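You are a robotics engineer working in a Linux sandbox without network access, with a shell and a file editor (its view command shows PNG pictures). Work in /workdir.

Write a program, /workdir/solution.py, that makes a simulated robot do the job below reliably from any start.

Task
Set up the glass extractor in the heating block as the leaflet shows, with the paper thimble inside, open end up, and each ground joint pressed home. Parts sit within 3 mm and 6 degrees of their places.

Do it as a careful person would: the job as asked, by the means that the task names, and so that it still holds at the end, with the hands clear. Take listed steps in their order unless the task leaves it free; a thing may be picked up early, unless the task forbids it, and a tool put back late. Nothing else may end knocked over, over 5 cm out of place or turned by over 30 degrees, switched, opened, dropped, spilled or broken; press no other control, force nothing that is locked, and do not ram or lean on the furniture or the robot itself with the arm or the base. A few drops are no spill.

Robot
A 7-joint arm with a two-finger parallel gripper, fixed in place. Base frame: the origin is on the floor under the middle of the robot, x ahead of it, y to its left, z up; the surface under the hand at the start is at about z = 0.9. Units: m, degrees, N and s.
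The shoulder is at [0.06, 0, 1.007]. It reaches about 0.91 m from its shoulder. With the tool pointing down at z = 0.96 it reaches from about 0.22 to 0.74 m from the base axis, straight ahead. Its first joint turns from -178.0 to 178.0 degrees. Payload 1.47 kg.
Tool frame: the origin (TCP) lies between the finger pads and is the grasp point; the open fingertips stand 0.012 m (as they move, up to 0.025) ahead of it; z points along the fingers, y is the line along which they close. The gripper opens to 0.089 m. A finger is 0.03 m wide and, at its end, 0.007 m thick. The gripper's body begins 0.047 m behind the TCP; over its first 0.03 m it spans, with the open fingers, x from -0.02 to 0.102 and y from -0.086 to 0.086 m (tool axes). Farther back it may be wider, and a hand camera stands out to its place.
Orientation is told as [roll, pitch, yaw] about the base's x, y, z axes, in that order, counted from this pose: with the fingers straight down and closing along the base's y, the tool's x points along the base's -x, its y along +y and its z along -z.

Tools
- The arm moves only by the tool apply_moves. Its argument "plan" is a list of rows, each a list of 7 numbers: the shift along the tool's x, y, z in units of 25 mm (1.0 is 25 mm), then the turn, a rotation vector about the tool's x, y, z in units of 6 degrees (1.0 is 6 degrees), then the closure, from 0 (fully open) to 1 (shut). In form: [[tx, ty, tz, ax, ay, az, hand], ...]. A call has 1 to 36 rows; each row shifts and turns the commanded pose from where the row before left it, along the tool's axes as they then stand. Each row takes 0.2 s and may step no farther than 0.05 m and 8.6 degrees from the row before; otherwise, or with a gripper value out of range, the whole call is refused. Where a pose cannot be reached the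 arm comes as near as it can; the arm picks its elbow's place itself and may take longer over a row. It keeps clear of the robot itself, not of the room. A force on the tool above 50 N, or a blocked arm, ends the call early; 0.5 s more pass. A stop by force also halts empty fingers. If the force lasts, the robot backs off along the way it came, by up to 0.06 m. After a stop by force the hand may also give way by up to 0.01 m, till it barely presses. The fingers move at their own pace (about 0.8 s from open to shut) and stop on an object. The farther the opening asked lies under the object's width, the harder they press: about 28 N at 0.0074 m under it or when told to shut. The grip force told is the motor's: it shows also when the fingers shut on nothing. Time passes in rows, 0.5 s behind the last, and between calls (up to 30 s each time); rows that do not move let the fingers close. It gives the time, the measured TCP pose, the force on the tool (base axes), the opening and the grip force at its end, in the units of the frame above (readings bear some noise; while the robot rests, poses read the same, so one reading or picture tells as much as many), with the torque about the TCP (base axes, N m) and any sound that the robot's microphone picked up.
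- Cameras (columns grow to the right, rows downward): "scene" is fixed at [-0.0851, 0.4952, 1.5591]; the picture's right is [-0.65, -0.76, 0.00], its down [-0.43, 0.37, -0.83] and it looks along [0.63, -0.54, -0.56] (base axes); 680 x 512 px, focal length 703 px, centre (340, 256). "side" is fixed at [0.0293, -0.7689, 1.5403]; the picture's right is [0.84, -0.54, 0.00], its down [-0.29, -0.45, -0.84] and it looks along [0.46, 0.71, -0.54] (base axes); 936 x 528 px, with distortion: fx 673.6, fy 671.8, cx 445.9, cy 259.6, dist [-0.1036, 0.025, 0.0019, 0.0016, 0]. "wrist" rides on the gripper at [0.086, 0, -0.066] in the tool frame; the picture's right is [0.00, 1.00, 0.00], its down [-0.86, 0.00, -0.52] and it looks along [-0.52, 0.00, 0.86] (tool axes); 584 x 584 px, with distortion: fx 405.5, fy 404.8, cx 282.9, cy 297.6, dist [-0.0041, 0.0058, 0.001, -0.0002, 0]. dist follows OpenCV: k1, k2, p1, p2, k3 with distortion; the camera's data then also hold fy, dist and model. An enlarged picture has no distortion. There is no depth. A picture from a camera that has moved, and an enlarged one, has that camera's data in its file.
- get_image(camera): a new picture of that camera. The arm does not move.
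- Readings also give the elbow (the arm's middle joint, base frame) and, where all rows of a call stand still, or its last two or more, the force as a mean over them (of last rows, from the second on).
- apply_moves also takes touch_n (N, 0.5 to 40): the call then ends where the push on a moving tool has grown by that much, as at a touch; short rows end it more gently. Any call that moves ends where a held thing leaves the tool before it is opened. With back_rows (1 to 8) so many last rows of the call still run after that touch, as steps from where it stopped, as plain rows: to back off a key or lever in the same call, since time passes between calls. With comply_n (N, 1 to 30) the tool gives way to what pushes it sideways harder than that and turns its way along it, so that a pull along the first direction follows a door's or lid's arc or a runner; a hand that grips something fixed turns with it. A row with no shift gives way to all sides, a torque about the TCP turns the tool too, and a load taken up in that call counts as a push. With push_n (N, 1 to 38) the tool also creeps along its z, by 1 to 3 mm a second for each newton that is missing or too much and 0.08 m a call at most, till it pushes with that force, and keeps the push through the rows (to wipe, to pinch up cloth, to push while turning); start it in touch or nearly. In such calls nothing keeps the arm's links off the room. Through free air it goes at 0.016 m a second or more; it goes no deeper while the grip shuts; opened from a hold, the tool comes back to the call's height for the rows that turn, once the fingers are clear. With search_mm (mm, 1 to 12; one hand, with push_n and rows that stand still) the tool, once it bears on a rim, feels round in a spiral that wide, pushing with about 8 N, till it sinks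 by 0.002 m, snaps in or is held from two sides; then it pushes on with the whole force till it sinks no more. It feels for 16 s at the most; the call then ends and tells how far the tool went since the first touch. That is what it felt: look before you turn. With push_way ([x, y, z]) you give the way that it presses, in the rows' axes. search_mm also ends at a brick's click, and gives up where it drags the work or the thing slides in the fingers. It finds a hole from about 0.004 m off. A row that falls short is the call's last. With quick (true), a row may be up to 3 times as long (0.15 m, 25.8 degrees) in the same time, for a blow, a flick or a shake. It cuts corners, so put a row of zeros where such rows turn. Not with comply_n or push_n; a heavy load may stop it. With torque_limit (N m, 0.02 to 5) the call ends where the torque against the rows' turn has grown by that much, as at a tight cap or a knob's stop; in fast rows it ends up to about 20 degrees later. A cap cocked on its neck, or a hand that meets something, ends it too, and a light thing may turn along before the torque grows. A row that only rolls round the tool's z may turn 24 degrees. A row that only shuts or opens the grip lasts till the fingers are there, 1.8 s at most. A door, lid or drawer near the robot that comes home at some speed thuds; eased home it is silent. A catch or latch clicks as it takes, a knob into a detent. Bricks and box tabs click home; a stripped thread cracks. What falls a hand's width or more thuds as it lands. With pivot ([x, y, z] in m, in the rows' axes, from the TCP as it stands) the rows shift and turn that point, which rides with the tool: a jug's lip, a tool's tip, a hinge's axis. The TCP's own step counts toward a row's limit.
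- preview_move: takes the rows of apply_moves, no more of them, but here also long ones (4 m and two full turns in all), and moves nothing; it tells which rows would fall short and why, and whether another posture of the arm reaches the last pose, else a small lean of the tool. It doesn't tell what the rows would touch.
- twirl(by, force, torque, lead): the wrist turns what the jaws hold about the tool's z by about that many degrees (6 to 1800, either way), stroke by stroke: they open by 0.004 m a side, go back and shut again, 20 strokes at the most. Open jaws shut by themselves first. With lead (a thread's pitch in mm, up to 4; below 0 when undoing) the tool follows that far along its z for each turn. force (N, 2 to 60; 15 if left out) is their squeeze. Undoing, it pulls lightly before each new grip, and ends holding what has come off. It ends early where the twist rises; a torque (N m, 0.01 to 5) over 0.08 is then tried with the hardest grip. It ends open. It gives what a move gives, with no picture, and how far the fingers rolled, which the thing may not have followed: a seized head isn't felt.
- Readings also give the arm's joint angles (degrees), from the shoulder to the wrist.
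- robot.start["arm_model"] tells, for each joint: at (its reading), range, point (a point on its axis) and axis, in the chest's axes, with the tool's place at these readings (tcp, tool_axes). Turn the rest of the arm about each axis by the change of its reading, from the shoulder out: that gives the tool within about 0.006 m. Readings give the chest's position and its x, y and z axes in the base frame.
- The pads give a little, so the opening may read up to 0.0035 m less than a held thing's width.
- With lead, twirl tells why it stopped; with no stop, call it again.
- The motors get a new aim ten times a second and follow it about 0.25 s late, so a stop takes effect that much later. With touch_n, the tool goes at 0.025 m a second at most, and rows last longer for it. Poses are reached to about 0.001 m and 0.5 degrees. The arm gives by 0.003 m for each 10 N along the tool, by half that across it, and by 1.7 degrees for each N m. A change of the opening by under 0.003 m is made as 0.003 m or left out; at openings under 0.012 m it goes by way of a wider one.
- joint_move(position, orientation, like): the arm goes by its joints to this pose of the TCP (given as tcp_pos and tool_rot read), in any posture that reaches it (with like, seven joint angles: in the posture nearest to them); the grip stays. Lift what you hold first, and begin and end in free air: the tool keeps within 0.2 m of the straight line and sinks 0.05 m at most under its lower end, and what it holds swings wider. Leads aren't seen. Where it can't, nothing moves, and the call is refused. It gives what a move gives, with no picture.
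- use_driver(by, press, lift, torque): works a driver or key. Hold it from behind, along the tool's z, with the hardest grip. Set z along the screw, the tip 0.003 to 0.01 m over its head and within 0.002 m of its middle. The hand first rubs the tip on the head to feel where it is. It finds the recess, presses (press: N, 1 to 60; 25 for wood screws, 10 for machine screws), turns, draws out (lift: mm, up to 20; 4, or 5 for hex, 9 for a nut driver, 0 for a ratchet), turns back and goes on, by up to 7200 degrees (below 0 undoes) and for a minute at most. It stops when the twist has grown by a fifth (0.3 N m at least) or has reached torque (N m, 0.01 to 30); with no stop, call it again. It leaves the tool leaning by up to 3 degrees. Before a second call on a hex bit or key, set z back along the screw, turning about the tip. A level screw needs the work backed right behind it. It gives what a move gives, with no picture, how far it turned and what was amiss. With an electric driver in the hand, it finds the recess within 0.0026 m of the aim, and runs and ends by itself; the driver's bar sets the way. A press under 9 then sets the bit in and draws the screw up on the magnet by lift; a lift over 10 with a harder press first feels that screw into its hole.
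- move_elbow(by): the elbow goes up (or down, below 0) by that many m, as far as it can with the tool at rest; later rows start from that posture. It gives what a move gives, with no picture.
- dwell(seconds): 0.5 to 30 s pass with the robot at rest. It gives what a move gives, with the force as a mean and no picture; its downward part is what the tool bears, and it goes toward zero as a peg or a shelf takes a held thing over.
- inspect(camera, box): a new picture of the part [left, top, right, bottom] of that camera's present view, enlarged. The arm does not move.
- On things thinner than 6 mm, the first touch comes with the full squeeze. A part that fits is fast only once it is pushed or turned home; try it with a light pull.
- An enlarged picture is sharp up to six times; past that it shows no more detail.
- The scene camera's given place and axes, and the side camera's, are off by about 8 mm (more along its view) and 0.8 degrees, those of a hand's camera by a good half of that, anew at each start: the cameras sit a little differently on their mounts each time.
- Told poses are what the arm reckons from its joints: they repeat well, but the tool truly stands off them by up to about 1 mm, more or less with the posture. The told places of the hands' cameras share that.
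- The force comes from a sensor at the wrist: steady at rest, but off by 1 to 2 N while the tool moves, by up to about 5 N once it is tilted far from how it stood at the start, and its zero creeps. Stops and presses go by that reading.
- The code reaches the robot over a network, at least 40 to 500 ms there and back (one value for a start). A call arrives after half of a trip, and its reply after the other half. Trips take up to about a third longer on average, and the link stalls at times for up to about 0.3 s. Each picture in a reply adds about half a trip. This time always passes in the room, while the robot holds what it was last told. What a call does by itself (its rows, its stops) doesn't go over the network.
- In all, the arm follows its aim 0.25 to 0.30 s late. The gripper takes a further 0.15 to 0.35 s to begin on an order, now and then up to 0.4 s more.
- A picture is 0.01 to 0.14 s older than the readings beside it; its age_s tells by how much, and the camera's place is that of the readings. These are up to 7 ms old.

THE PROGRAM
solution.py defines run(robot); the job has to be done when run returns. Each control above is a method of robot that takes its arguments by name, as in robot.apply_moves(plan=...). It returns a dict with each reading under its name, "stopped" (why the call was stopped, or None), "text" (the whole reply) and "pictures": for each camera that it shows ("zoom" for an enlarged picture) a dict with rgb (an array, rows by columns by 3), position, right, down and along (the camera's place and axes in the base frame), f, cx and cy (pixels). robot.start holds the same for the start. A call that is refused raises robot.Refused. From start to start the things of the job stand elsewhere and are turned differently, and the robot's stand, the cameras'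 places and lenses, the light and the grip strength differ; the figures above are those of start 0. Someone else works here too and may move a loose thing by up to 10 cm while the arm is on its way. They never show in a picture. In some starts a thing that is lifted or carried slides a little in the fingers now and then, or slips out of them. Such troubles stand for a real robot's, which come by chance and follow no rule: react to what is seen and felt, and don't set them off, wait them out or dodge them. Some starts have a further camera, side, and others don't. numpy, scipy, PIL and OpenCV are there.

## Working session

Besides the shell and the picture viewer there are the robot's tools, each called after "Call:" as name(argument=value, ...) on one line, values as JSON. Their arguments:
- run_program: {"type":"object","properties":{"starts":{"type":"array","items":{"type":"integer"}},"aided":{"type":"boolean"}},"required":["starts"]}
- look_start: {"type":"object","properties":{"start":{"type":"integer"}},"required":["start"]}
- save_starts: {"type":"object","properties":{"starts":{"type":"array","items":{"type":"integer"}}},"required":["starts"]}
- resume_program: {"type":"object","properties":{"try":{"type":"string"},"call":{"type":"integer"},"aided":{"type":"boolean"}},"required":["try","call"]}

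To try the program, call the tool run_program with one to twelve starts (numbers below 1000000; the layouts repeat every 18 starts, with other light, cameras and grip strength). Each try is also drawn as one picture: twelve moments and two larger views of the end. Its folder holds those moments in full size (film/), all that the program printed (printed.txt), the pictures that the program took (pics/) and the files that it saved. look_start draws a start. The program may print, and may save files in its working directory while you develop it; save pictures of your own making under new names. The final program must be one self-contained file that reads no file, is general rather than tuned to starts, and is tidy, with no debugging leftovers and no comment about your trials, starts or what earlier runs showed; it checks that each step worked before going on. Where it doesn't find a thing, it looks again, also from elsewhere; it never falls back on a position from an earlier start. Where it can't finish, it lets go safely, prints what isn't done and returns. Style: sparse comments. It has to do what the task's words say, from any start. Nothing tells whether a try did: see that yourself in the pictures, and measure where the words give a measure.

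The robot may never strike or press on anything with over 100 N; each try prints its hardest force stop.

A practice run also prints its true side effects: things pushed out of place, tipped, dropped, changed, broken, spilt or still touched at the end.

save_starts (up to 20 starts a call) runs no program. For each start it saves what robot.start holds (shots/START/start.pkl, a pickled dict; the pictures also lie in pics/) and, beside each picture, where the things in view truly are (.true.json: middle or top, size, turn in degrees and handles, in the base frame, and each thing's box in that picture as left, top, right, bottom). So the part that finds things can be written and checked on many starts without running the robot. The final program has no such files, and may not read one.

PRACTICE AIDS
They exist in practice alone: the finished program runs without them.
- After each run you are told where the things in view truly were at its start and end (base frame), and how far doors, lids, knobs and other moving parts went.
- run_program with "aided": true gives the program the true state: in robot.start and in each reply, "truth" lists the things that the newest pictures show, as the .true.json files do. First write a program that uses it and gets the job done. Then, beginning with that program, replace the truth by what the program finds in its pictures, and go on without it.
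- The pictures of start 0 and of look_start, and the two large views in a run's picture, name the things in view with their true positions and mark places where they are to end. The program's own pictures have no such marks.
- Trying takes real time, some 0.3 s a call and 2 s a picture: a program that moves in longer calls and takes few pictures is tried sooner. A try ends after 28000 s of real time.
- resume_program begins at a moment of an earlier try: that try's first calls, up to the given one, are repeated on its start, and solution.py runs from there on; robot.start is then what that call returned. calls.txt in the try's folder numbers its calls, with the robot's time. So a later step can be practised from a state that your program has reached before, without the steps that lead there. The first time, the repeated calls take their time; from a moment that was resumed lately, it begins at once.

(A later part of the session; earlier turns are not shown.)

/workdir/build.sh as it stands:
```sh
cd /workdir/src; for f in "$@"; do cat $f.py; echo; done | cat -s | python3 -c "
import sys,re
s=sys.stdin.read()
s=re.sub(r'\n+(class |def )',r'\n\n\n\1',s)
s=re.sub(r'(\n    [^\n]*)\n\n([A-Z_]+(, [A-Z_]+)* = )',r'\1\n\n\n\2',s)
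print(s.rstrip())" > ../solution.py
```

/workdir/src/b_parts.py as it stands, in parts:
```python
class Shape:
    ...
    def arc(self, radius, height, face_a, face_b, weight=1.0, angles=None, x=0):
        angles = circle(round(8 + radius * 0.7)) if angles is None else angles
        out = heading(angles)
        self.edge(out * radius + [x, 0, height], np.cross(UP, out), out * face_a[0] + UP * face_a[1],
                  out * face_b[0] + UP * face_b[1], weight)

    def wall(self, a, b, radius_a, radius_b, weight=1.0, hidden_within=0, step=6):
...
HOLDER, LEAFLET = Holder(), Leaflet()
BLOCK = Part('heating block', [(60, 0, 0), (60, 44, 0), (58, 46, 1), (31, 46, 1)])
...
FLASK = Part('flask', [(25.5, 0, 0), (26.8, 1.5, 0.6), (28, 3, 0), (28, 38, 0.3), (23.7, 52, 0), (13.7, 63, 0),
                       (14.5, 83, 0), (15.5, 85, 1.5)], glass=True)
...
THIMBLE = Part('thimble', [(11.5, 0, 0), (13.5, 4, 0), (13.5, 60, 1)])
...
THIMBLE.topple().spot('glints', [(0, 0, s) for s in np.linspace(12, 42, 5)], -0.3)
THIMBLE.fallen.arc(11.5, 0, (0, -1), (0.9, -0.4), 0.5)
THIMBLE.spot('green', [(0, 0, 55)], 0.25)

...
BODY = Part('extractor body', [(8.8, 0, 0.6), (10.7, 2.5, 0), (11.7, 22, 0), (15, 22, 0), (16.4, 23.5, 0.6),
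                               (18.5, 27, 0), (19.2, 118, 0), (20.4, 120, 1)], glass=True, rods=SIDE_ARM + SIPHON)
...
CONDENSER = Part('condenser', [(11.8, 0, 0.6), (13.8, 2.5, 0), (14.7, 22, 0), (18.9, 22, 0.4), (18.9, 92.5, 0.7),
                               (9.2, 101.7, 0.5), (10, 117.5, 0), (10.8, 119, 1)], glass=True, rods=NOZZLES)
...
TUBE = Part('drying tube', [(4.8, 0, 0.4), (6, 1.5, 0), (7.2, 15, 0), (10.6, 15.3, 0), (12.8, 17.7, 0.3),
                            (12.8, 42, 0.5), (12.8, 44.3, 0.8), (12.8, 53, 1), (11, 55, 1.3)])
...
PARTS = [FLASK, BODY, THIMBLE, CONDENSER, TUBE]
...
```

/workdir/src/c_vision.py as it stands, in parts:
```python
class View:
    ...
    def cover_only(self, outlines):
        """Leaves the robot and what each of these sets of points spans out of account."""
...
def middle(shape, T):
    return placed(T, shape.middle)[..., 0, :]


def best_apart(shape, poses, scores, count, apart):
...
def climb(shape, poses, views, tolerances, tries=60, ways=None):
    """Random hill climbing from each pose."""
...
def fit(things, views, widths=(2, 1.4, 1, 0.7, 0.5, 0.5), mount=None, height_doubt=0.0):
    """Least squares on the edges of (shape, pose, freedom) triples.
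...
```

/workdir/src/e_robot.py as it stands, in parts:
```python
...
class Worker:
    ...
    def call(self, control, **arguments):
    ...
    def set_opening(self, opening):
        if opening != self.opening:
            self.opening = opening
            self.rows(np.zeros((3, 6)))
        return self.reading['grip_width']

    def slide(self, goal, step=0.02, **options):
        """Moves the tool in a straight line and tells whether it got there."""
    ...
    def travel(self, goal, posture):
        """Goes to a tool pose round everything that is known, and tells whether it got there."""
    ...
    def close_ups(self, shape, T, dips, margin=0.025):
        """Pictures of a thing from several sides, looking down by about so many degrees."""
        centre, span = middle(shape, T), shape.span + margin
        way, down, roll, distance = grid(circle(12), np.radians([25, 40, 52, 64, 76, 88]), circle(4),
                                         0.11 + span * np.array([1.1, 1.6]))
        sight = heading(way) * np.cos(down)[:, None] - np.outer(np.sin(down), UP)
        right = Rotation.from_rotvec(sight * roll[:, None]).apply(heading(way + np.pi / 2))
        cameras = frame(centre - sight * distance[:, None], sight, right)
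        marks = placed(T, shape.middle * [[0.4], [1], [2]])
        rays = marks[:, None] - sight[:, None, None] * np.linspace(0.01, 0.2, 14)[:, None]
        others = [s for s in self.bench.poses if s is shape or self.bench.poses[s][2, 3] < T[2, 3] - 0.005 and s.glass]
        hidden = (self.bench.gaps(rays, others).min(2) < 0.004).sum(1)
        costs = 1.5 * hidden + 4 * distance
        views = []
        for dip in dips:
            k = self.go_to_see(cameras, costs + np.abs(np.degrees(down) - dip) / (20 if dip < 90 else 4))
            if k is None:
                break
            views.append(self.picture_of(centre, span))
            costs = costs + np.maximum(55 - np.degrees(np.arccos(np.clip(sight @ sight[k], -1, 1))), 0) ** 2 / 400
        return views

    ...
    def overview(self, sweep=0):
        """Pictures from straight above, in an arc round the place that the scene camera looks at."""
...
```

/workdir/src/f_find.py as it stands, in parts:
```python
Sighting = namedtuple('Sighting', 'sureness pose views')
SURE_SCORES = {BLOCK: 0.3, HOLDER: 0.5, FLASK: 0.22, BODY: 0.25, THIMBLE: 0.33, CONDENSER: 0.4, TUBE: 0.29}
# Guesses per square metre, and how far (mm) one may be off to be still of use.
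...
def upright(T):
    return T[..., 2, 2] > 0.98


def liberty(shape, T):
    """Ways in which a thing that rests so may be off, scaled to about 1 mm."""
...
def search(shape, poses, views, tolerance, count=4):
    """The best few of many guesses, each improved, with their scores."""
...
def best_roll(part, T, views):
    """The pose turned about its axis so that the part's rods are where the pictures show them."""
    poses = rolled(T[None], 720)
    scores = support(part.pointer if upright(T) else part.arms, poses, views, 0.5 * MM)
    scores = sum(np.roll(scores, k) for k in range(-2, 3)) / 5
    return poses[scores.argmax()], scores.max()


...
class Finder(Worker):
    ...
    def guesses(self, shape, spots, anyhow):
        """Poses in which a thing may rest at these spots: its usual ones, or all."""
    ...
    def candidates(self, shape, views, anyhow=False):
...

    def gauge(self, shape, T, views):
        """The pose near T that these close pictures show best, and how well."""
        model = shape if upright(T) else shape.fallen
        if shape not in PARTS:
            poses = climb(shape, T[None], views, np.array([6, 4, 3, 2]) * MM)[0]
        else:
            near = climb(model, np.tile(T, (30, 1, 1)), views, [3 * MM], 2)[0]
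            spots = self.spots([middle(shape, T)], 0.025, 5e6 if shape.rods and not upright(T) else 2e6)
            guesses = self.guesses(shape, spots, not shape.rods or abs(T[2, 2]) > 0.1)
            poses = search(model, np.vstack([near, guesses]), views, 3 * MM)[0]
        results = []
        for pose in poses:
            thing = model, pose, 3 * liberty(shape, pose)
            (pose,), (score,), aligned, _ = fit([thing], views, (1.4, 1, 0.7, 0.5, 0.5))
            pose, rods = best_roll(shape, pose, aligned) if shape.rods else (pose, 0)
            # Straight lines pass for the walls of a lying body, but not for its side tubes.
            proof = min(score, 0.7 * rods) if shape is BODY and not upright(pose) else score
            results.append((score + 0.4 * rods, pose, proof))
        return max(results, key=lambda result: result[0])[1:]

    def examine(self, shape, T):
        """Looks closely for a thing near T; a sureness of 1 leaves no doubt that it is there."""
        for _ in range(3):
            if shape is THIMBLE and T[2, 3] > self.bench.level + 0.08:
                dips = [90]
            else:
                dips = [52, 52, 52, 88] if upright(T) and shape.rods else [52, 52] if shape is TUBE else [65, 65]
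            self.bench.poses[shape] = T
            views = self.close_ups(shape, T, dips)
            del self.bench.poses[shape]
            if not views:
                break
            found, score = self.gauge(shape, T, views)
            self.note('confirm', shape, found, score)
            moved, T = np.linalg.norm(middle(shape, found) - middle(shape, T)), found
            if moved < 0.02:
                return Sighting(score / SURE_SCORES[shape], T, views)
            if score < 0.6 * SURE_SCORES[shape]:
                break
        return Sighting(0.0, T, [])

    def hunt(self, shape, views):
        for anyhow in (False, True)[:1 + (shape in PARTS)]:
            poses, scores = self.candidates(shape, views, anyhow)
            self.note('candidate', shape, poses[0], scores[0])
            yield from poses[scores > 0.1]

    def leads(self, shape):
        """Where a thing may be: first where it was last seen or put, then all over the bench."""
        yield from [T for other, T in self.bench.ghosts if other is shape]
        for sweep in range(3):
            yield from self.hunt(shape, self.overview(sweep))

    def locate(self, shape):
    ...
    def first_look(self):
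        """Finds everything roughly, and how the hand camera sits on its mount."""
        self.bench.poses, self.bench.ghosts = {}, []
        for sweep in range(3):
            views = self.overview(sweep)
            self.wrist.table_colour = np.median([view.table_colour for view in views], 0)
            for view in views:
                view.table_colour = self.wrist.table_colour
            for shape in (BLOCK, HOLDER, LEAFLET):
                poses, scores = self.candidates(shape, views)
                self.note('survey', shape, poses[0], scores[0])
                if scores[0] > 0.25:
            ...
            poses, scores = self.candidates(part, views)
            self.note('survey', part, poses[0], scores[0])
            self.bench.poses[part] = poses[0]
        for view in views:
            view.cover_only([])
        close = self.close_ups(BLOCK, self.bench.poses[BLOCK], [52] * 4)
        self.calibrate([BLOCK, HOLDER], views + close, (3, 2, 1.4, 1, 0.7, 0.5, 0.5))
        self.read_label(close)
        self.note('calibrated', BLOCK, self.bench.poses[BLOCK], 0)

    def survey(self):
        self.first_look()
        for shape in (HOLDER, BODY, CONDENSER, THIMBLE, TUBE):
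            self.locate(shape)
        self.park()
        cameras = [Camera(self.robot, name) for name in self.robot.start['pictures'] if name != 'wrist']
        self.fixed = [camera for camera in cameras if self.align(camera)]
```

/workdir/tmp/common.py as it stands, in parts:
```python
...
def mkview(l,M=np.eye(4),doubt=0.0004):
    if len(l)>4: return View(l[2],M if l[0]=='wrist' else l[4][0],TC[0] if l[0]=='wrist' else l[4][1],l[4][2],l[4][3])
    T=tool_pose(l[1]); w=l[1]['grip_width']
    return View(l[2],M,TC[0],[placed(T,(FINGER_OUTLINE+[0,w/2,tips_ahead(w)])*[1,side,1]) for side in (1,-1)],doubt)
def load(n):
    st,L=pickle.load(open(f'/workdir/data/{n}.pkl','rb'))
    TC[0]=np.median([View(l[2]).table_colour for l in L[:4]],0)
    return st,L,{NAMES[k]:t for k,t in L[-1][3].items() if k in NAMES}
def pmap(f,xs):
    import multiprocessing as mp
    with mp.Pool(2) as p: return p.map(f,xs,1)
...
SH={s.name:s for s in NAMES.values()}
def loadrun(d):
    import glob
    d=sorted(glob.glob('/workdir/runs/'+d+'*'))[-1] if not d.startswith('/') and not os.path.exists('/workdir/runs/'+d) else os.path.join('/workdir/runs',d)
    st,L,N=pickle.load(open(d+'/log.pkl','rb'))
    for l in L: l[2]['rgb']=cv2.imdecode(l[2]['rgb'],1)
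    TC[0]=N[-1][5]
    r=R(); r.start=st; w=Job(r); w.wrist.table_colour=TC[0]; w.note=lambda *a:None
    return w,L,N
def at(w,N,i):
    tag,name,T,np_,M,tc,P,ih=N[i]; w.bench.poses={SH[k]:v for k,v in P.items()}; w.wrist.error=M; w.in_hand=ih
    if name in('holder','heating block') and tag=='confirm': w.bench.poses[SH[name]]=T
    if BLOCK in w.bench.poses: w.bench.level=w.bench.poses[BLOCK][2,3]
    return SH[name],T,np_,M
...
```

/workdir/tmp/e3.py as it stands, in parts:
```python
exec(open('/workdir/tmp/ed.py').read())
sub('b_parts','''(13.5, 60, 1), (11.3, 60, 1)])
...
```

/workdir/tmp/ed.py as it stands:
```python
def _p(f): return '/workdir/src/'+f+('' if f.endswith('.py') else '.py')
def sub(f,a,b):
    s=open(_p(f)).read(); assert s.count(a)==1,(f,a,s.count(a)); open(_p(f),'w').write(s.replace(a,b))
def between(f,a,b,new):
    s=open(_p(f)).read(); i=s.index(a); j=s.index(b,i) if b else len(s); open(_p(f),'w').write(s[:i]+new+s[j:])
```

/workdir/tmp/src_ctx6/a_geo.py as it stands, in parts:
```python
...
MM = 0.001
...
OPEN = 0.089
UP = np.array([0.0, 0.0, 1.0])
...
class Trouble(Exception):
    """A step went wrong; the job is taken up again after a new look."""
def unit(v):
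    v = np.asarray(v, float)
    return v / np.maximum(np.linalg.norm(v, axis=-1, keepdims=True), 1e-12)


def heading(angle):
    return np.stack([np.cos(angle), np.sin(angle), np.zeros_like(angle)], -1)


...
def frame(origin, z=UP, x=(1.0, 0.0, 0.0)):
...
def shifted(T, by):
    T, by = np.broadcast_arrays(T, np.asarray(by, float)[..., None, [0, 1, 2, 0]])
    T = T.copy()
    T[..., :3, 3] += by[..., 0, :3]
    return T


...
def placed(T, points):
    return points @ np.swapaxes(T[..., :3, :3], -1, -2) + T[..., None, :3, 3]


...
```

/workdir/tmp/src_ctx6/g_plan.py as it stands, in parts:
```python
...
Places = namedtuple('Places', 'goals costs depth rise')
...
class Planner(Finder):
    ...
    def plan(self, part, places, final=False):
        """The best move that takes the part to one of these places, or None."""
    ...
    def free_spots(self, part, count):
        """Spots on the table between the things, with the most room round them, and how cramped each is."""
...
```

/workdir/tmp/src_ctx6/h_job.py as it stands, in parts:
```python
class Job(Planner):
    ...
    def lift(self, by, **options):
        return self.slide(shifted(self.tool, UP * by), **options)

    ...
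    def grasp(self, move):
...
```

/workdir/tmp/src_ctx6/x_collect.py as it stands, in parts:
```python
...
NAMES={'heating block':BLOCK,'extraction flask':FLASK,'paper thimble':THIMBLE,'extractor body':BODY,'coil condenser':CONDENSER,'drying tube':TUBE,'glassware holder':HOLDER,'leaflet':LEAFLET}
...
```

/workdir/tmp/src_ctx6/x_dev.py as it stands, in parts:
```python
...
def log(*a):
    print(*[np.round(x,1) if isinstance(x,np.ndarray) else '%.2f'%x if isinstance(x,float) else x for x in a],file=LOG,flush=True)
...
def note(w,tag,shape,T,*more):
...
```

View /workdir/tmp/a.png

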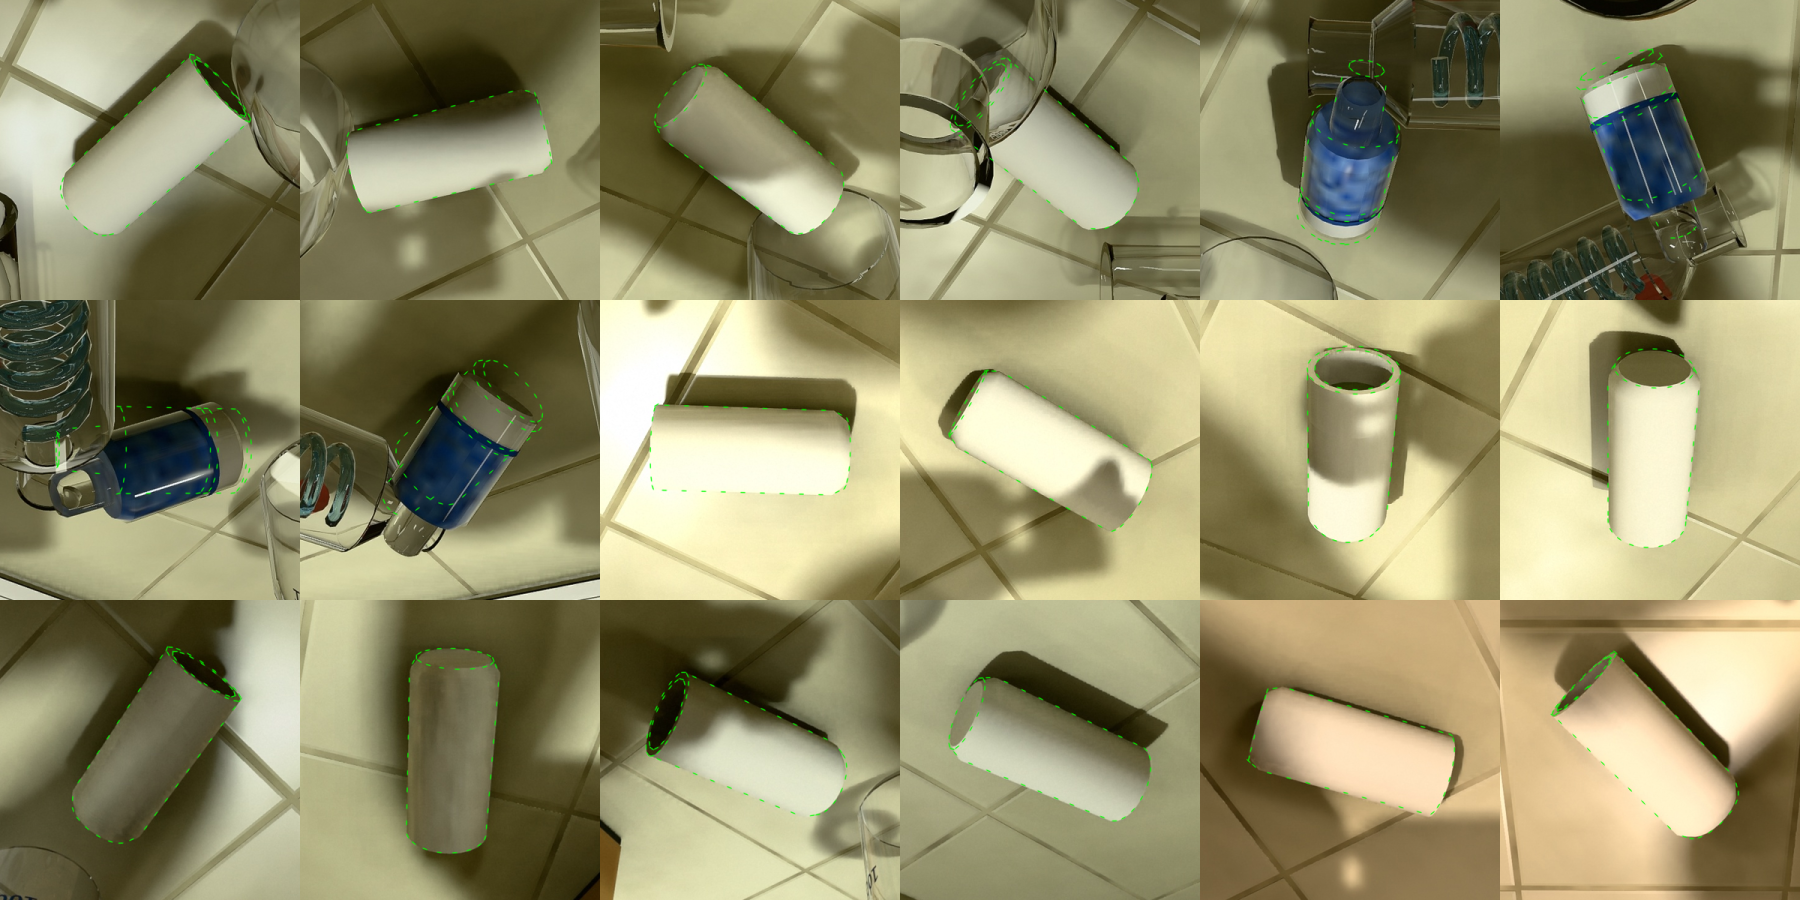

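```bash
cd /workdir; cat > tmp/e4.py <<'EOF'
exec(open('/workdir/tmp/ed.py').read())
sub('b_parts','''THIMBLE.fallen.arc(11.5, 0, (0, -1), (0.9, -0.4), 0.5)
''','''THIMBLE.fallen.arc(11.5, 0, (0, -1), (0.9, -0.4), 0.4)
THIMBLE.fallen.wall((0, 0, 0), (0, 0, 3), 11.5, 13, step=1)
THIMBLE.fallen.wall((0, 0, 57), (0, 0, 60), 13.5, 13.5, step=1)
''')
EOF
python3 tmp/e4.py; python3 tmp/t72.py | cut -c1-50; cat > tmp/t73.py <<'EOF'
exec(open('tmp/common.py').read())
import glob
for run in sorted(glob.glob('/workdir/runs/02[568]*/log.pkl')):
    st,L,N=pickle.load(open(run,'rb')); out=[]
    for i,x in enumerate(N):
        if x[0]!='confirm': continue
        P=[l for l in L[N[i-1][3]:x[3]] if l[0]=='wrist'][-4:]
        s=SH[x[1]]; c=middle(s,x[2]); n=4 if upright(x[2]) and s.rods else 2
        d=unit(np.array([l[2]['position'] for l in P[-n:]])-c)
        a=np.degrees(np.arccos(np.clip(d@d.T,-1,1))); a=a[np.triu_indices(len(d),1)]
        if len(a) and a.min()<25: out.append('%d:%s %s'%(i,x[1][-6:],a.round()))
    if out: print(run.split('/')[3],*out)
EOF
python3 tmp/t73.py
```

```text
029_start11 thimble 0.43 flip 0.32
   cos 0.30 0.48 0.34 dark 1.0 0.0 green 0.0 0.0
   cos -0.11 0.43 0.28 dark 0.0 0.0 green 0.0 0.0
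   cos -0.46 0.44 0.33 dark 0.0 0.0 green 0.0 0.0
   cos 0.45 0.15 0.16 dark 0.0 0.0 green 0.0 0.0
029_start11 drying tube 0.52 flip 0.41
   cos -0.51 0.59 0.34 dark 0.0 0.0 green 0.0 0.0
   cos 0.32 0.54 0.42 dark 0.0 0.0 green 0.0 0.0
   cos -0.20 0.34 0.32 dark 0.0 0.0 green 0.0 0.0
   cos 0.50 0.34 0.37 dark 0.0 0.0 green 0.0 0.0
029_start19 thimble 0.50 flip 0.42
   cos 0.02 0.36 0.25 dark 0.0 0.0 green 0.0 0.0
   cos -0.22 0.45 0.33 dark 0.0 0.0 green 0.0 0.0
   cos 0.61 0.51 0.47 dark 0.0 0.0 green 0.0 0.0
   cos -0.60 0.42 0.42 dark 0.0 0.0 green 0.0 0.0
029_start21 thimble 0.54 flip 0.37
   cos 0.34 0.46 0.34 dark 1.0 0.0 green 0.0 0.0
   cos -0.40 0.50 0.38 dark 0.0 0.0 green 0.0 0.0
   cos 0.41 0.43 0.20 dark 1.0 0.0 green 0.0 0.0
   cos -0.40 0.48 0.38 dark 0.0 0.0 green 0.0 0.0
028_start36 thimble 0.46 flip 0.25
   cos -0.10 0.46 0.29 dark 0.0 0.0 green 0.0 0.0
   cos 0.31 0.45 0.22 dark 0.0 0.0 green 0.0 0.0
028_start36 47:himble [0.] 53:himble [16.]
```

```bash
cd /workdir; cat > tmp/e5.py <<'EOF'
exec(open('/workdir/tmp/ed.py').read())
sub('e_robot','''            costs = costs + np.maximum(55 - np.degrees(np.arccos(np.clip(sight @ sight[k], -1, 1))), 0) ** 2 / 400
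''','''            apart = np.degrees(np.arccos(np.clip(sight @ sight[k], -1, 1)))
            costs = np.where(apart < 20, np.inf, costs + np.maximum(55 - apart, 0) ** 2 / 400)
''')
sub('f_find','''            if not views:
                break
            found, score = self.gauge(shape, T, views)
            self.note('confirm', shape, found, score)
            moved, T = np.linalg.norm(middle(shape, found) - middle(shape, T)), found
            if moved < 0.02:
''','''            if len(views) < min(len(dips), 2):
                break
            guess, (T, score) = T, self.gauge(shape, T, views)
            self.note('confirm', shape, T, score)
            if np.linalg.norm(middle(shape, T) - middle(shape, guess)) < 0.02 and upright(T) == upright(guess):
''')
between('f_find','''    def hunt(self''','''    def leads(''','''    def hunt(self, shape, views):
        found = [self.candidates(shape, views, anyhow) for anyhow in ([False, True] if shape in PARTS else [False])]
        poses, scores = best_apart(shape, *(np.concatenate(each) for each in zip(*found)), 6, 0.02)
        self.note('candidate', shape, poses[0], scores[0], scores * 10)
        return poses[scores > 0.1]

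''')
sub('f_find','''and how the hand camera sits on its mount."""
        self.bench.poses, self.bench.ghosts = {}, []
''','''and how the hand camera sits on its mount; gives the overview."""
        self.bench.poses, self.bench.ghosts = {}, []
''')
sub('f_find','''self.bench.poses[BLOCK], 0)

    def survey(self):
        self.first_look()
        for shape in (HOLDER, BODY, CONDENSER, THIMBLE, TUBE):
            self.locate(shape)
''','''self.bench.poses[BLOCK], 0)
        return views

    def survey(self):
        views = self.first_look()
        for shape in (HOLDER, BODY, CONDENSER, THIMBLE, TUBE):
            self.locate(shape)
        for view in views:
            view.cover_only([placed(self.bench.poses[part], part.skin) for part in PARTS])
        self.backdrop = views
''')
EOF
python3 tmp/e5.py; grep -n "def hunt" -A8 src/f_find.py; cat tmp/t42.py; cat sm.py
```

```text
181:    def hunt(self, shape, views):
182-        found = [self.candidates(shape, views, anyhow) for anyhow in ([False, True] if shape in PARTS else [False])]
183-        poses, scores = best_apart(shape, *(np.concatenate(each) for each in zip(*found)), 6, 0.02)
184-        self.note('candidate', shape, poses[0], scores[0], scores * 10)
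185-        return poses[scores > 0.1]
186-
187-    def leads(self, shape):
188-        """Where a thing may be: first where it was last seen or put, then all over the bench."""
189-        yield from [T for other, T in self.bench.ghosts if other is shape]
# confirm-score statistics straight from the logs
import glob,re,numpy as np,collections
D=collections.defaultdict(list)
for f in [f for f in sorted(glob.glob('/workdir/runs/*/log.txt')) if f.split('/')[3][:3]>=__import__('sys').argv[1]]:
    for l in open(f):
        p=l.split()
        if len(p)>5 and p[3] in('confirm','hover','base'):
            e=re.search(r'e\[(.*?)\]',l)
            if not e: continue
            e=np.abs([float(x) for x in e[1].split()]).max(); t=re.search(r'tilt (\S+)/',l)
            D[p[3],p[4],'false' if e>15 else 'lie' if float(t[1])>20 else 'up'].append(float(p[-1]))
for k in sorted(D): print(k,len(D[k]),np.round(np.percentile(D[k],[0,10,50,90,100]),2))
import sys,glob,re
for d in sorted(glob.glob('/workdir/runs/%s*'%sys.argv[1]),key=lambda d:int(d.split('start')[1])):
    out=[]
    for l in open(d+'/log.txt'):
        l=re.sub(r' +',' ',l.rstrip()).replace('[ ','[').replace(' ]',']').replace(' tilt 0.0/0','')
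        f=l.split()
        if len(f)<5: continue
        tag,name=f[3],f[4]; e=re.search(r'e\[(.*?)\]',l); e=[float(x) for x in e[1].split()] if e else [0]; big=max(map(abs,e))
        dy=re.search(r'dyaw (\S+)',l); dy=float(dy[1]) if dy else 0; lie=re.search(r'tilt (\S+)/',l); lie=lie and float(lie[1])>20
        short=f[0]+' '+' '.join(f[3:])
        if l.startswith(' #'):
            if re.search('heard: (?!snap)|left the|like off|stopped|above|touch_n=8',l): out.append(l[:220])
        elif tag=='survey':
            if big>26 or name=='holder' and abs(dy)>5: out.append(short)
        elif tag=='confirm':
            if big>(5 if lie or name=='thimble' else 2.5) or not lie and abs(dy)>2.5 or float(f[-1])<0.3: out.append(short)
        elif tag=='hover':
            if float(f[-1])<0.25: out.append(short)
        elif tag=='held':
            if big>3.2: out.append(short)
        elif tag=='base':
            if float(f[-1])<0.35: out.append(short)
        elif tag=='lower':
            if abs(float(f[5]))>2.5: out.append(short.split(' [')[0])
        elif tag=='align':
            sc=[float(x) for x in re.search(r'(scene|side) (\S+) (\S+)',l).groups()[1:]]
            if min(sc)<0.45: out.append(short)
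        elif tag=='move':
            if name in('body','condenser') and '0.914' in l or 'tight' in l or re.search(r'0\.9[0-4]\d* *\]',l) and name!='flask': out.append(f[0]+' mv '+name[:4]+' '+l.split(name)[1].split(' to')[0].strip())
        elif tag=='calibrated':
            if big>2 or abs(dy)>1.5: out.append(short)
        elif tag=='candidate': out.append(f[0]+' cand %.0f %s'%(big,f[-1]))
        else: out.append(short[:200] if l[0].isdigit() else l[:200])
    print('==',d.split('/')[-1],' | '.join(out)[:int(sys.argv[2]) if len(sys.argv)>2 else 1300])
```

```bash
cd /workdir; cat > tmp/e6.py <<'EOF'
exec(open('/workdir/tmp/ed.py').read())
between('f_find','''    def gauge(self''','''    def examine(''','''    def nearby(self, shape, T, views):
        """The few poses near T that these pictures show best, each with the model that holds for it."""
        if shape not in PARTS:
            return [(shape, climb(shape, T[None], views, np.array([6, 4, 3, 2]) * MM)[0][0])]
        near = climb(shape, np.tile(T, (30, 1, 1)), views, [3 * MM], 2)[0]
        spots = self.spots([middle(shape, T)], 0.025, 5e6 if shape.rods and not upright(T) else 2e6)
        poses = np.vstack([near, self.guesses(shape, spots, not shape.rods or abs(T[2, 2]) > 0.1)])
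        kinds = {shape: poses} if shape.rods else {shape: poses[upright(poses)], shape.fallen: poses[~upright(poses)]}
        return [(model, pose) for model, poses in kinds.items() if len(poses)
                for pose in search(model, poses, views, 3 * MM)[0]]

    def gauge(self, shape, T, views):
        """The pose near T that these close pictures show best, and how surely."""
        results = []
        for model, pose in self.nearby(shape, T, views):
            thing = model, pose, 3 * liberty(shape, pose)
            (pose,), (score,), aligned, _ = fit([thing], views, (1.4, 1, 0.7, 0.5, 0.5))
            pose, rods = best_roll(shape, pose, aligned) if shape.rods else (pose, 0)
            # Straight lines pass for the walls of a lying body, but not for its side tubes.
            proof = min(score, 0.7 * rods) if shape is BODY and not upright(pose) else score
            results.append(((score + 0.4 * rods) / SURE_SCORES[model], pose, proof / SURE_SCORES[model]))
        self.results = results
        return max(results, key=lambda result: result[0])[1:]

''')
sub('f_find','''            guess, (T, score) = T, self.gauge(shape, T, views)
            self.note('confirm', shape, T, score)
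            if np.linalg.norm(middle(shape, T) - middle(shape, guess)) < 0.02 and upright(T) == upright(guess):
                return Sighting(score / SURE_SCORES[shape], T, views)
            if score < 0.6 * SURE_SCORES[shape]:
''','''            guess, (T, sureness) = T, self.gauge(shape, T, views)
            self.note('confirm', shape, T, sureness)
            if np.linalg.norm(middle(shape, T) - middle(shape, guess)) < 0.02:
                return Sighting(sureness, T, views)
            if sureness < 0.6:
''')
sub('f_find','''CONDENSER: 0.4, TUBE: 0.29}''','''CONDENSER: 0.4, TUBE: 0.29,
               FLASK.fallen: 0.3, THIMBLE.fallen: 0.35, TUBE.fallen: 0.5}''')
EOF
python3 tmp/e6.py; cat > tmp/t74.py <<'EOF'
# cross scores of the upright and fallen models
exec(open('tmp/common.py').read())
import glob,collections
def one(run):
    w,L,N=loadrun(os.path.dirname(run)); out=[]
    for i,x in enumerate(N):
        s=SH[x[1]]
        if s not in(FLASK,THIMBLE,TUBE) or x[0] not in('close','confirm'): continue
        _,T,n,M=at(w,N,i); w.bench.poses.pop(s,None)
        if x[0]=='close': P=L[N[i-1][3]:n][:2]
        else: P=[l for l in L[N[i-1][3]:n] if l[0]=='wrist'][-2:]
        if not P: continue
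        t=P[-1][3][[k for k,v in NAMES.items() if v is s][0]]
        kind='false' if np.linalg.norm(middle(s,T)-t['centre'])>0.02 else 'lie' if t['tilt']>20 else 'up' if t['centre'][2]<0.95 and s is not FLASK or t['centre'][2]<0.945 else 'seat'
        t0=time.time(); w.gauge(s,T,[mkview(l,M) for l in P])
        b=[max([r[0] for r in w.results if upright(r[1])==u]+[0]) for u in(True,False)]
        out.append((s.name,kind,*b,time.time()-t0,run.split('/')[3],i))
    return out
A=sum(pmap(one,sorted(glob.glob('/workdir/runs/02[689]*/log.pkl'))),[])
D=collections.defaultdict(list)
for a in A: D[a[:2]].append(a[2:5])
for k in sorted(D): 
    d=np.array(D[k]); print(k,len(d),'up',np.percentile(d[:,0],[0,10,50,100]),'fallen',np.percentile(d[:,1],[0,10,50,100]),'diff',np.percentile(d[:,0]-d[:,1],[0,100]),'t %.1f'%d[:,2].mean())
pickle.dump(A,open('tmp/t74.pkl','wb'))
EOF
time python3 tmp/t74.py
```

```text
('drying tube', 'lie') 8 up [0.55 0.57 0.66 0.86] fallen [1.12 1.18 1.27 1.37] diff [-0.77 -0.4 ] t 2.6
('drying tube', 'seat') 15 up [1.49 1.56 1.83 2.07] fallen [0. 0. 0. 0.] diff [1.49 2.07] t 1.1
('drying tube', 'up') 46 up [1.16 1.32 1.66 2.08] fallen [0.11 0.18 0.3  0.68] diff [0.82 1.59] t 2.4
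('flask', 'false') 5 up [0.   0.   0.   2.09] fallen [0.2  0.25 0.35 0.77] diff [-0.35  1.4 ] t 2.1
('flask', 'lie') 3 up [0. 0. 0. 0.] fallen [1.55 1.56 1.57 1.6 ] diff [-1.6  -1.55] t 2.4
('flask', 'seat') 17 up [2.14 2.15 2.21 2.31] fallen [0. 0. 0. 0.] diff [2.14 2.31] t 0.6
('flask', 'up') 30 up [1.89 2.2  2.28 2.37] fallen [0.25 0.3  0.39 0.68] diff [1.45 2.07] t 2.1
('thimble', 'false') 17 up [0.   0.   0.   0.23] fallen [0.05 0.15 0.28 1.08] diff [-1.08 -0.05] t 2.2
('thimble', 'lie') 4 up [0.   0.   0.   0.05] fallen [1.15 1.2  1.31 1.39] diff [-1.39 -1.15] t 2.2
('thimble', 'seat') 15 up [1.49 1.53 1.62 1.67] fallen [0. 0. 0. 0.] diff [1.49 1.67] t 0.5
('thimble', 'up') 52 up [1.45 1.84 2.09 2.31] fallen [0.06 0.11 0.23 0.51] diff [1.22 2.08] t 2.2
real	3m29.466s
user	6m34.209s
sys	0m11.990s
```

```bash
cd /workdir; sed -i '/self.results = results/d' src/f_find.py; cat > src/x_drop2.py <<'EOF'
_carry=Job.carry; TODO=[FLASK,THIMBLE,TUBE]
def carry(job,move):
    part=move.part
    if part not in TODO: return _carry(job,move)
    TODO.remove(part); rng=np.random.default_rng(int(abs(job.bench.poses[BLOCK][0,3])*1e5))
    spots,costs=job.free_spots(part,4)
    axis=unit(heading(rng.uniform(0,6.28,12))+UP*(0.5 if part is FLASK else 0.7))
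    goals=np.array([frame(s+UP*(0.03 if part is FLASK else 0.05),a,x) for s in spots for a in axis for x in (UP,np.cross(UP,a))])
    m=job.plan(part,Places(goals,np.repeat(costs,24)+rng.uniform(0,3,len(goals)),0.0,0.045))
    if not m: return _carry(job,move)
    job.grasp(m); job.lift(0.05); job.travel(shifted(m.goal@m.grip,UP*m.rise),m.over_goal); job.slide(m.goal@m.grip)
    job.held=None; job.set_opening(OPEN); job.call('dwell',seconds=2); job.lift(0.06)
    raise Trouble('test drop of the '+part.name)
Job.carry=carry
EOF
sed -i "s/float(f\[-1\])<0.3: out/float(f[-1])<1.1: out/; s/elif tag=='candidate': out.append(f\[0\]+' cand %.0f %s'%(big,f\[-1\]))/elif tag=='candidate': out.append(f[0]+' cand %.0f [%s'%(big,l.split('[')[-1]))/" sm.py
bash build.sh a_geo b_parts c_vision d_arm e_robot f_find g_plan h_job x_dev x_drop2; python3 -c "import solution"
```

```text
(no output)
```

Call:
run_program(starts=[2,7,12,21], aided=true)

```text
start 2: the program ran to its end; ended at 730 s after 399 calls; force stops 0; side effects: none; picture: runs/030_start2/film.png
truly, at the start (base frame, m): heating block middle [0.469, -0.04, 0.923], turned -84.0 degrees; extraction flask middle [0.552, 0.178, 0.942], turned 158.0 degrees; paper thimble middle [0.609, 0.048, 0.93], turned 4.0 degrees; extractor body middle [0.681, -0.066, 0.918], turned 8.0 degrees; coil condenser middle [0.69, -0.261, 0.915], turned -14.0 degrees; drying tube middle [0.595, -0.239, 0.948], turned -90.0 degrees; glassware holder middle [0.595, -0.159, 0.918], turned -90.0 degrees
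truly, at the end (base frame, m): heating block middle [0.469, -0.04, 0.923], turned -84.0 degrees; extraction flask middle [0.575, 0.064, 0.927], turned 5.0 degrees; paper thimble middle [0.612, 0.047, 0.93], turned 3.0 degrees; extractor body middle [0.681, -0.066, 0.918], turned 8.0 degrees; coil condenser middle [0.69, -0.261, 0.915], turned -14.0 degrees; drying tube middle [0.595, -0.239, 0.948], turned -90.0 degrees
truly, parts that move: jet pump knob turns from 0 (shut) to 180 (open) degrees: 0 at the start, 0 to 0 on the way, 0 at the end
Setback: test drop of the flask.
Setback: the fingers met something at the flask.
Setback: the fingers met something at the flask.
Setback: the fingers met something at the flask.
Setback: the flask cannot be gripped where it is.
Setback: the flask cannot be gripped where it is.
Setback: the flask cannot be gripped where it is.
Setback: the flask cannot be gripped where it is.
Setback: the flask cannot be gripped where it is.
Setback: the flask cannot be gripped where it is.
Setback: the flask cannot be gripped where it is.
Setback: the flask cannot be gripped where it is.
Not done: the flask is not in its place; the extractor body is not in its place; the thimble is not in its place; the condenser is not in its place; the drying tube is not in its place.

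start 7: the program ran to its end; ended at 1389 s after 712 calls; force stops 0; side effects: none; picture: runs/030_start7/film.png
truly, at the start (base frame, m): heating block middle [0.503, 0.036, 0.923], turned 116.0 degrees; extraction flask middle [0.536, 0.162, 0.942], turned -3.0 degrees; paper thimble middle [0.606, 0.219, 0.93], turned 70.0 degrees; extractor body middle [0.46, -0.125, 0.918], turned 150.0 degrees; coil condenser middle [0.454, -0.206, 0.929], turned -86.0 degrees; drying tube middle [0.576, -0.292, 0.948], turned -93.0 degrees; glassware holder middle [0.58, -0.213, 0.918], turned -93.0 degrees
truly, at the end (base frame, m): heating block middle [0.503, 0.036, 0.923], turned 116.0 degrees; extraction flask middle [0.503, 0.037, 0.956], turned 44.0 degrees; paper thimble middle [0.504, 0.037, 1.041], turned 70.0 degrees; extractor body middle [0.501, 0.04, 1.037], turned 116.0 degrees; coil condenser middle [0.492, 0.031, 1.135], turned 116.0 degrees; drying tube middle [0.503, 0.037, 1.207], turned -162.0 degrees
truly, parts that move: jet pump knob turns from 0 (shut) to 180 (open) degrees: 0 at the start, 0 to 0 on the way, 0 at the end
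Setback: test drop of the flask.
Setback: test drop of the thimble.
Setback: test drop of the drying tube.
The extractor is set up.

start 12: the program ran to its end; ended at 692 s after 438 calls; force stops 0; side effects: none; picture: runs/030_start12/film.png
truly, at the start (base frame, m): heating block middle [0.538, 0.044, 0.923], turned -129.0 degrees; extraction flask middle [0.612, 0.22, 0.942], turned -130.0 degrees; paper thimble middle [0.489, 0.353, 0.93], turned -126.0 degrees; extractor body middle [0.594, -0.3, 0.918], turned 139.0 degrees; coil condenser middle [0.46, -0.175, 0.915], turned 40.0 degrees; drying tube middle [0.514, -0.32, 0.948], turned -105.0 degrees; glassware holder middle [0.534, -0.243, 0.918], turned -105.0 degrees
truly, at the end (base frame, m): heating block middle [0.538, 0.044, 0.923], turned -129.0 degrees; extraction flask middle [0.567, 0.156, 0.928], turned 144.0 degrees; paper thimble middle [0.489, 0.353, 0.93], turned -126.0 degrees; extractor body middle [0.594, -0.3, 0.918], turned 139.0 degrees; coil condenser middle [0.46, -0.175, 0.915], turned 40.0 degrees; drying tube middle [0.514, -0.32, 0.948], turned -105.0 degrees
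truly, parts that move: jet pump knob turns from 0 (shut) to 180 (open) degrees: 0 at the start, 0 to 0 on the way, 0 at the end
Setback: the flask slipped out of the fingers.
Setback: the flask cannot be gripped where it is.
Setback: the flask cannot be gripped where it is.
Setback: the flask cannot be gripped where it is.
Setback: the flask cannot be gripped where it is.
Setback: the flask cannot be gripped where it is.
Setback: the flask cannot be gripped where it is.
Setback: the flask cannot be gripped where it is.
Setback: the flask cannot be gripped where it is.
Setback: the flask cannot be gripped where it is.
Setback: the flask cannot be gripped where it is.
Setback: the flask cannot be gripped where it is.
Not done: the flask is not in its place; the extractor body is not in its place; the thimble is not in its place; the condenser is not in its place; the drying tube is not in its place.

start 21: the program ran to its end; ended at 1129 s after 655 calls; force stops 0; side effects: none; picture: runs/030_start21/film.png
truly, at the start (base frame, m): heating block middle [0.372, -0.404, 0.923], turned -107.0 degrees; extraction flask middle [0.46, -0.251, 0.942], turned 115.0 degrees; paper thimble middle [0.563, -0.326, 0.93], turned 175.0 degrees; extractor body middle [0.114, -0.769, 0.918], turned -58.0 degrees; coil condenser middle [-0.015, -0.675, 0.915], turned -74.0 degrees; drying tube middle [0.072, -0.691, 0.948], turned -155.0 degrees
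truly, at the end (base frame, m): heating block middle [0.372, -0.404, 0.923], turned -107.0 degrees; extraction flask middle [0.373, -0.405, 0.956], turned 29.0 degrees; paper thimble middle [0.373, -0.405, 1.041], turned 88.0 degrees; extractor body middle [0.372, -0.408, 1.037], turned -106.0 degrees; coil condenser middle [0.385, -0.408, 1.135], turned -107.0 degrees; drying tube middle [0.373, -0.405, 1.207], turned 167.0 degrees
truly, parts that move: jet pump knob turns from 0 (shut) to 180 (open) degrees: 0 at the start, 0 to 0 on the way, 0 at the end
Setback: test drop of the flask.
Setback: test drop of the thimble.
Setback: test drop of the drying tube.
The extractor is set up.
```

```bash
cd /workdir; for s in 2 12; do echo == $s; sed -n '17,48p' runs/030_start$s/log.txt | cut -c1-190; done; python3 sm.py 030 1500 | grep -E "start(7|21)"; cat tmp/v.py
```

```text
== 2
15 t129 p38 confirm flask e[  4.2  55.3 -14.6] tilt 95.9/0 0.10
16 t147 p54 candidate flask e[0.4 1.  0.9] tilt 0.0/0 0.40 [4.  0.9 0.5 0.5 0.  0. ]
17 t178 p56 confirm flask e[0.4 0.8 0.9] tilt 0.0/0 2.08
18 t190 p57 hover flask e[0.4 0.8 0.9] tilt 0.0/0 0.44
   #98 z 0.9904 F [0.0, 0.2, -0.2] M [-0.03, 0.01, -0.03] w 0.0307 27.40
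19 t211 p57 trouble block  test drop of the flask
20 t219 p59 confirm block e[-0.2  0.3  0.4] dyaw -0.0 tilt 0.0/0 2.55
21 t237 p65 confirm holder e[ 1.4 -0.2  0.4] dyaw -0.0 tilt 0.0/0 1.69
22 t253 p81 candidate flask e[ 0.7 -0.2  0.3] tilt 89.8/91 0.28 [2.8 0.5 0.4 0.4 0.  0. ]
23 t282 p83 confirm flask e[ 0.8 -0.5 -0.2] tilt 91.1/91 1.02
24 t282 p83 move flask  a45v s94 w31 c8.8 to [0.552 0.065 0.9  ]
25 t291 p84 hover flask e[ 0.8 -0.5 -0.2] tilt 91.1/91 0.27
   #155 touch_n=8 z 0.9517 F [-0.1, 0.9, 0.6] M [-0.06, 0.04, -0.06] w 0.0467 0.10 TOUCH
26 t296 p84 trouble block  the fingers met something at the flask
27 t307 p86 confirm block e[0.  0.2 0.4] dyaw 0.5 tilt 0.0/0 2.34
28 t325 p92 confirm holder e[ 0.8 -0.   0.4] dyaw -0.1 tilt 0.0/0 1.37
29 t334 p94 confirm flask e[ 1.  -0.2 -0.1] tilt 91.0/91 1.40
30 t334 p94 move flask  a45v s94 w31 c8.9 tight to [0.548 0.104 0.9  ]
31 t347 p95 hover flask e[ 1.  -0.2 -0.1] tilt 91.0/91 0.22
   #186 touch_n=8 z 0.9491 F [-0.2, 1.1, 0.6] M [-0.07, 0.01, -0.07] w 0.0371 0.00 TOUCH
32 t352 p95 trouble block  the fingers met something at the flask
33 t366 p97 confirm block e[-0.   0.1  0.4] dyaw 1.0 tilt 0.0/0 2.32
34 t384 p103 confirm holder e[0.8 0.1 0.4] dyaw -0.1 tilt 0.0/0 1.37
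35 t394 p105 confirm flask e[ 1.  -0.4  0. ] tilt 90.7/91 1.42
36 t394 p105 move flask  a60v s91 w31 c9.5 tight to [0.557 0.055 0.9  ]
37 t407 p106 hover flask e[ 1.  -0.4  0. ] tilt 90.7/91 0.15
   #218 touch_n=8 z 0.9509 F [-0.9, 1.1, 0.7] M [-0.06, -0.05, -0.16] w 0.0371 0.00 TOUCH
38 t413 p106 trouble block  the fingers met something at the flask
39 t426 p108 confirm block e[-0.1  0.1  0.4] dyaw 0.5 tilt 0.0/0 2.36
40 t444 p114 confirm holder e[ 0.5 -0.   0.4] dyaw -0.1 tilt 0.0/0 1.37
41 t453 p116 confirm flask e[0.3 0.  0.5] tilt 90.3/91 1.25
42 t453 p116 trouble block  the flask cannot be gripped where it is
== 12
16 t143 p43 hover flask e[0.7 0.4 1.1] tilt 0.0/0 0.39
   #87 z 0.9916 F [0.0, 0.0, 2.4] M [0.22, 0.26, 0.02] w 0.0312 28.20
17 t151 p43 trouble block  the flask slipped out of the fingers
   #90 touch_n=10 z 1.0431 F [0.1, -0.1, 2.0] M [0.19, 0.25, 0.02] w 0.0000 22.80 stopped in row 1: the held thing left the tool; the commanded pose is now the measured one
18 t162 p45 confirm block e[1.7 1.2 0.6] dyaw 0.5 tilt 0.0/0 2.58
19 t186 p51 confirm holder e[2.1 0.2 0.6] dyaw 0.2 tilt 0.0/0 2.22
20 t194 p53 confirm flask e[ 7.7 12.6  1. ] tilt 86.0/90 0.59
21 t209 p69 candidate flask e[  39.1 -446.4   -2.4] tilt 89.9/90 0.11 [1.1 0.9 0.7 0.6 0.  0. ]
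22 t232 p71 confirm flask e[ 3.990e+01 -4.415e+02 -4.000e-01] tilt 89.3/90 0.60
23 t251 p91 candidate flask e[1.1 0.9 0.8] tilt 89.3/90 0.29 [2.9 2.6 2.1 2.  0.7 0.5]
24 t282 p93 confirm flask e[0.7 0.7 0.6] tilt 90.3/90 1.77
25 t282 p93 trouble block  the flask cannot be gripped where it is
26 t289 p95 confirm block e[1.5 1.3 0.6] dyaw 0.5 tilt 0.0/0 2.57
27 t314 p101 confirm holder e[2.2 0.4 0.6] dyaw 0.2 tilt 0.0/0 2.23
28 t323 p103 confirm flask e[ 1.1  0.7 -0.4] tilt 89.6/90 1.61
29 t323 p103 trouble block  the flask cannot be gripped where it is
30 t333 p105 confirm block e[1.8 1.  0.6] dyaw -0.0 tilt 0.0/0 2.31
31 t355 p111 confirm holder e[2.4 0.4 0.6] dyaw 0.2 tilt 0.0/0 2.22
32 t364 p113 confirm flask e[ 0.8  0.6 -0.1] tilt 90.3/90 1.62
33 t364 p113 trouble block  the flask cannot be gripped where it is
34 t374 p115 confirm block e[1.7 1.1 0.6] dyaw -0.0 tilt 0.0/0 2.37
35 t396 p121 confirm holder e[1.9 0.2 0.6] dyaw 0.2 tilt 0.0/0 2.20
36 t406 p123 confirm flask e[1.  0.6 0.3] tilt 90.4/90 1.63
37 t406 p123 trouble block  the flask cannot be gripped where it is
38 t414 p125 confirm block e[1.7 1.2 0.6] dyaw -0.0 tilt 0.0/0 2.33
39 t436 p131 confirm holder e[2.2 0.1 0.6] dyaw 0.2 tilt 0.0/0 2.21
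40 t446 p133 confirm flask e[0.9 0.7 0.6] tilt 90.1/90 1.62
41 t446 p133 trouble block  the flask cannot be gripped where it is
42 t456 p135 confirm block e[1.7 1.2 0.6] dyaw -0.0 tilt 0.0/0 2.35
43 t477 p141 confirm holder e[1.9 0.4 0.6] dyaw 0.2 tilt 0.0/0 2.21
44 t485 p143 confirm flask e[1.  0.6 0.8] tilt 90.5/90 1.58
45 t485 p143 trouble block  the flask cannot be gripped where it is
== 030_start7 3 survey condenser e[45.2 34.8 -12.6] dyaw -19.5 tilt 90.5/90 0.40 | 6 survey body e[27.9 -547.8 2.8] dyaw 120.5 tilt 94.2/89 0.50 | 9 confirm body e[12.3 -548.1 4.5] dyaw -66.8 tilt 92.0/89 0.31 | 10 cand 549 [5.4 5.1 4.7 4.6] | 11 confirm body e[12.5 -548.1 4.2] dyaw -67.5 tilt 92.2/89 0.31 | 12 confirm body e[-6.6 -84.1 -4.7] dyaw -52.3 tilt 94.1/89 -0.19 | 20 confirm flask e[90.5 -69.7 -15.5] tilt 96.0/0 0.13 | 21 cand 1 [3.3 1.3 1.3 0.3 0.1 0.1] | 24 trouble block test drop of the flask | 27 cand 2 [3.5 1.3 1.1 1. 0.3 0.3] | 41 mv body a60v s121 w41 c2.5 | 54 trouble block test drop of the thimble | 58 cand 1 [2.7 2.4 1.2 1.2 0.6 0.3] | 73 mv cond a90^ s118 w22 c6.3 | 90 trouble block test drop of the drying tube | 94 cand 1 [5. 4.5 2.6 2.3 2.1] | 96 mv tube a75^ s48 w26 c3.5 | peak MB 519 cpu 277
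== 030_start21 6 survey body e[-161.8 136.6 -0.7] dyaw 107.1 tilt 84.5/89 0.38 | 9 confirm body e[-130.5 101.2 -1.8] dyaw -19.8 tilt 96.2/89 -0.19 | 10 cand 2 [3.9 3.7 3.6 3.5 3.5] | 19 trouble block test drop of the flask | 22 cand 3 [3.8 0.8 0.6 0.5 0. 0.] | 36 mv body a135^ s-7 w23 c9.7 tight | 42 mv body a75^ s117 w41 c2.6 | 55 trouble block test drop of the thimble | 59 cand 1 [4.8 1.3 1. 0.9 0. 0.] | 68 mv cond a75^ s64 w38 c3.9 | 84 trouble block test drop of the drying tube | 88 cand 1 [4.9 4.2 2.3 1.6 0.9] | 90 mv tube a30v s57 w26 c3.7 | peak MB 537 cpu 237
exec(open('tmp/common.py').read())
w,L,N=loadrun(sys.argv[1]); ims=[]
for a in sys.argv[2:]:
    i,_,k=a.partition(':'); s,T,n,M=at(w,N,int(i))
    for l in L[n-int(k or 1):n]: ims.append(draw(mkview(l,M),[(s,T)]))
mont(ims,min(len(ims),4),'tmp/a.png',min(1,2.7/min(len(ims),4)))
```

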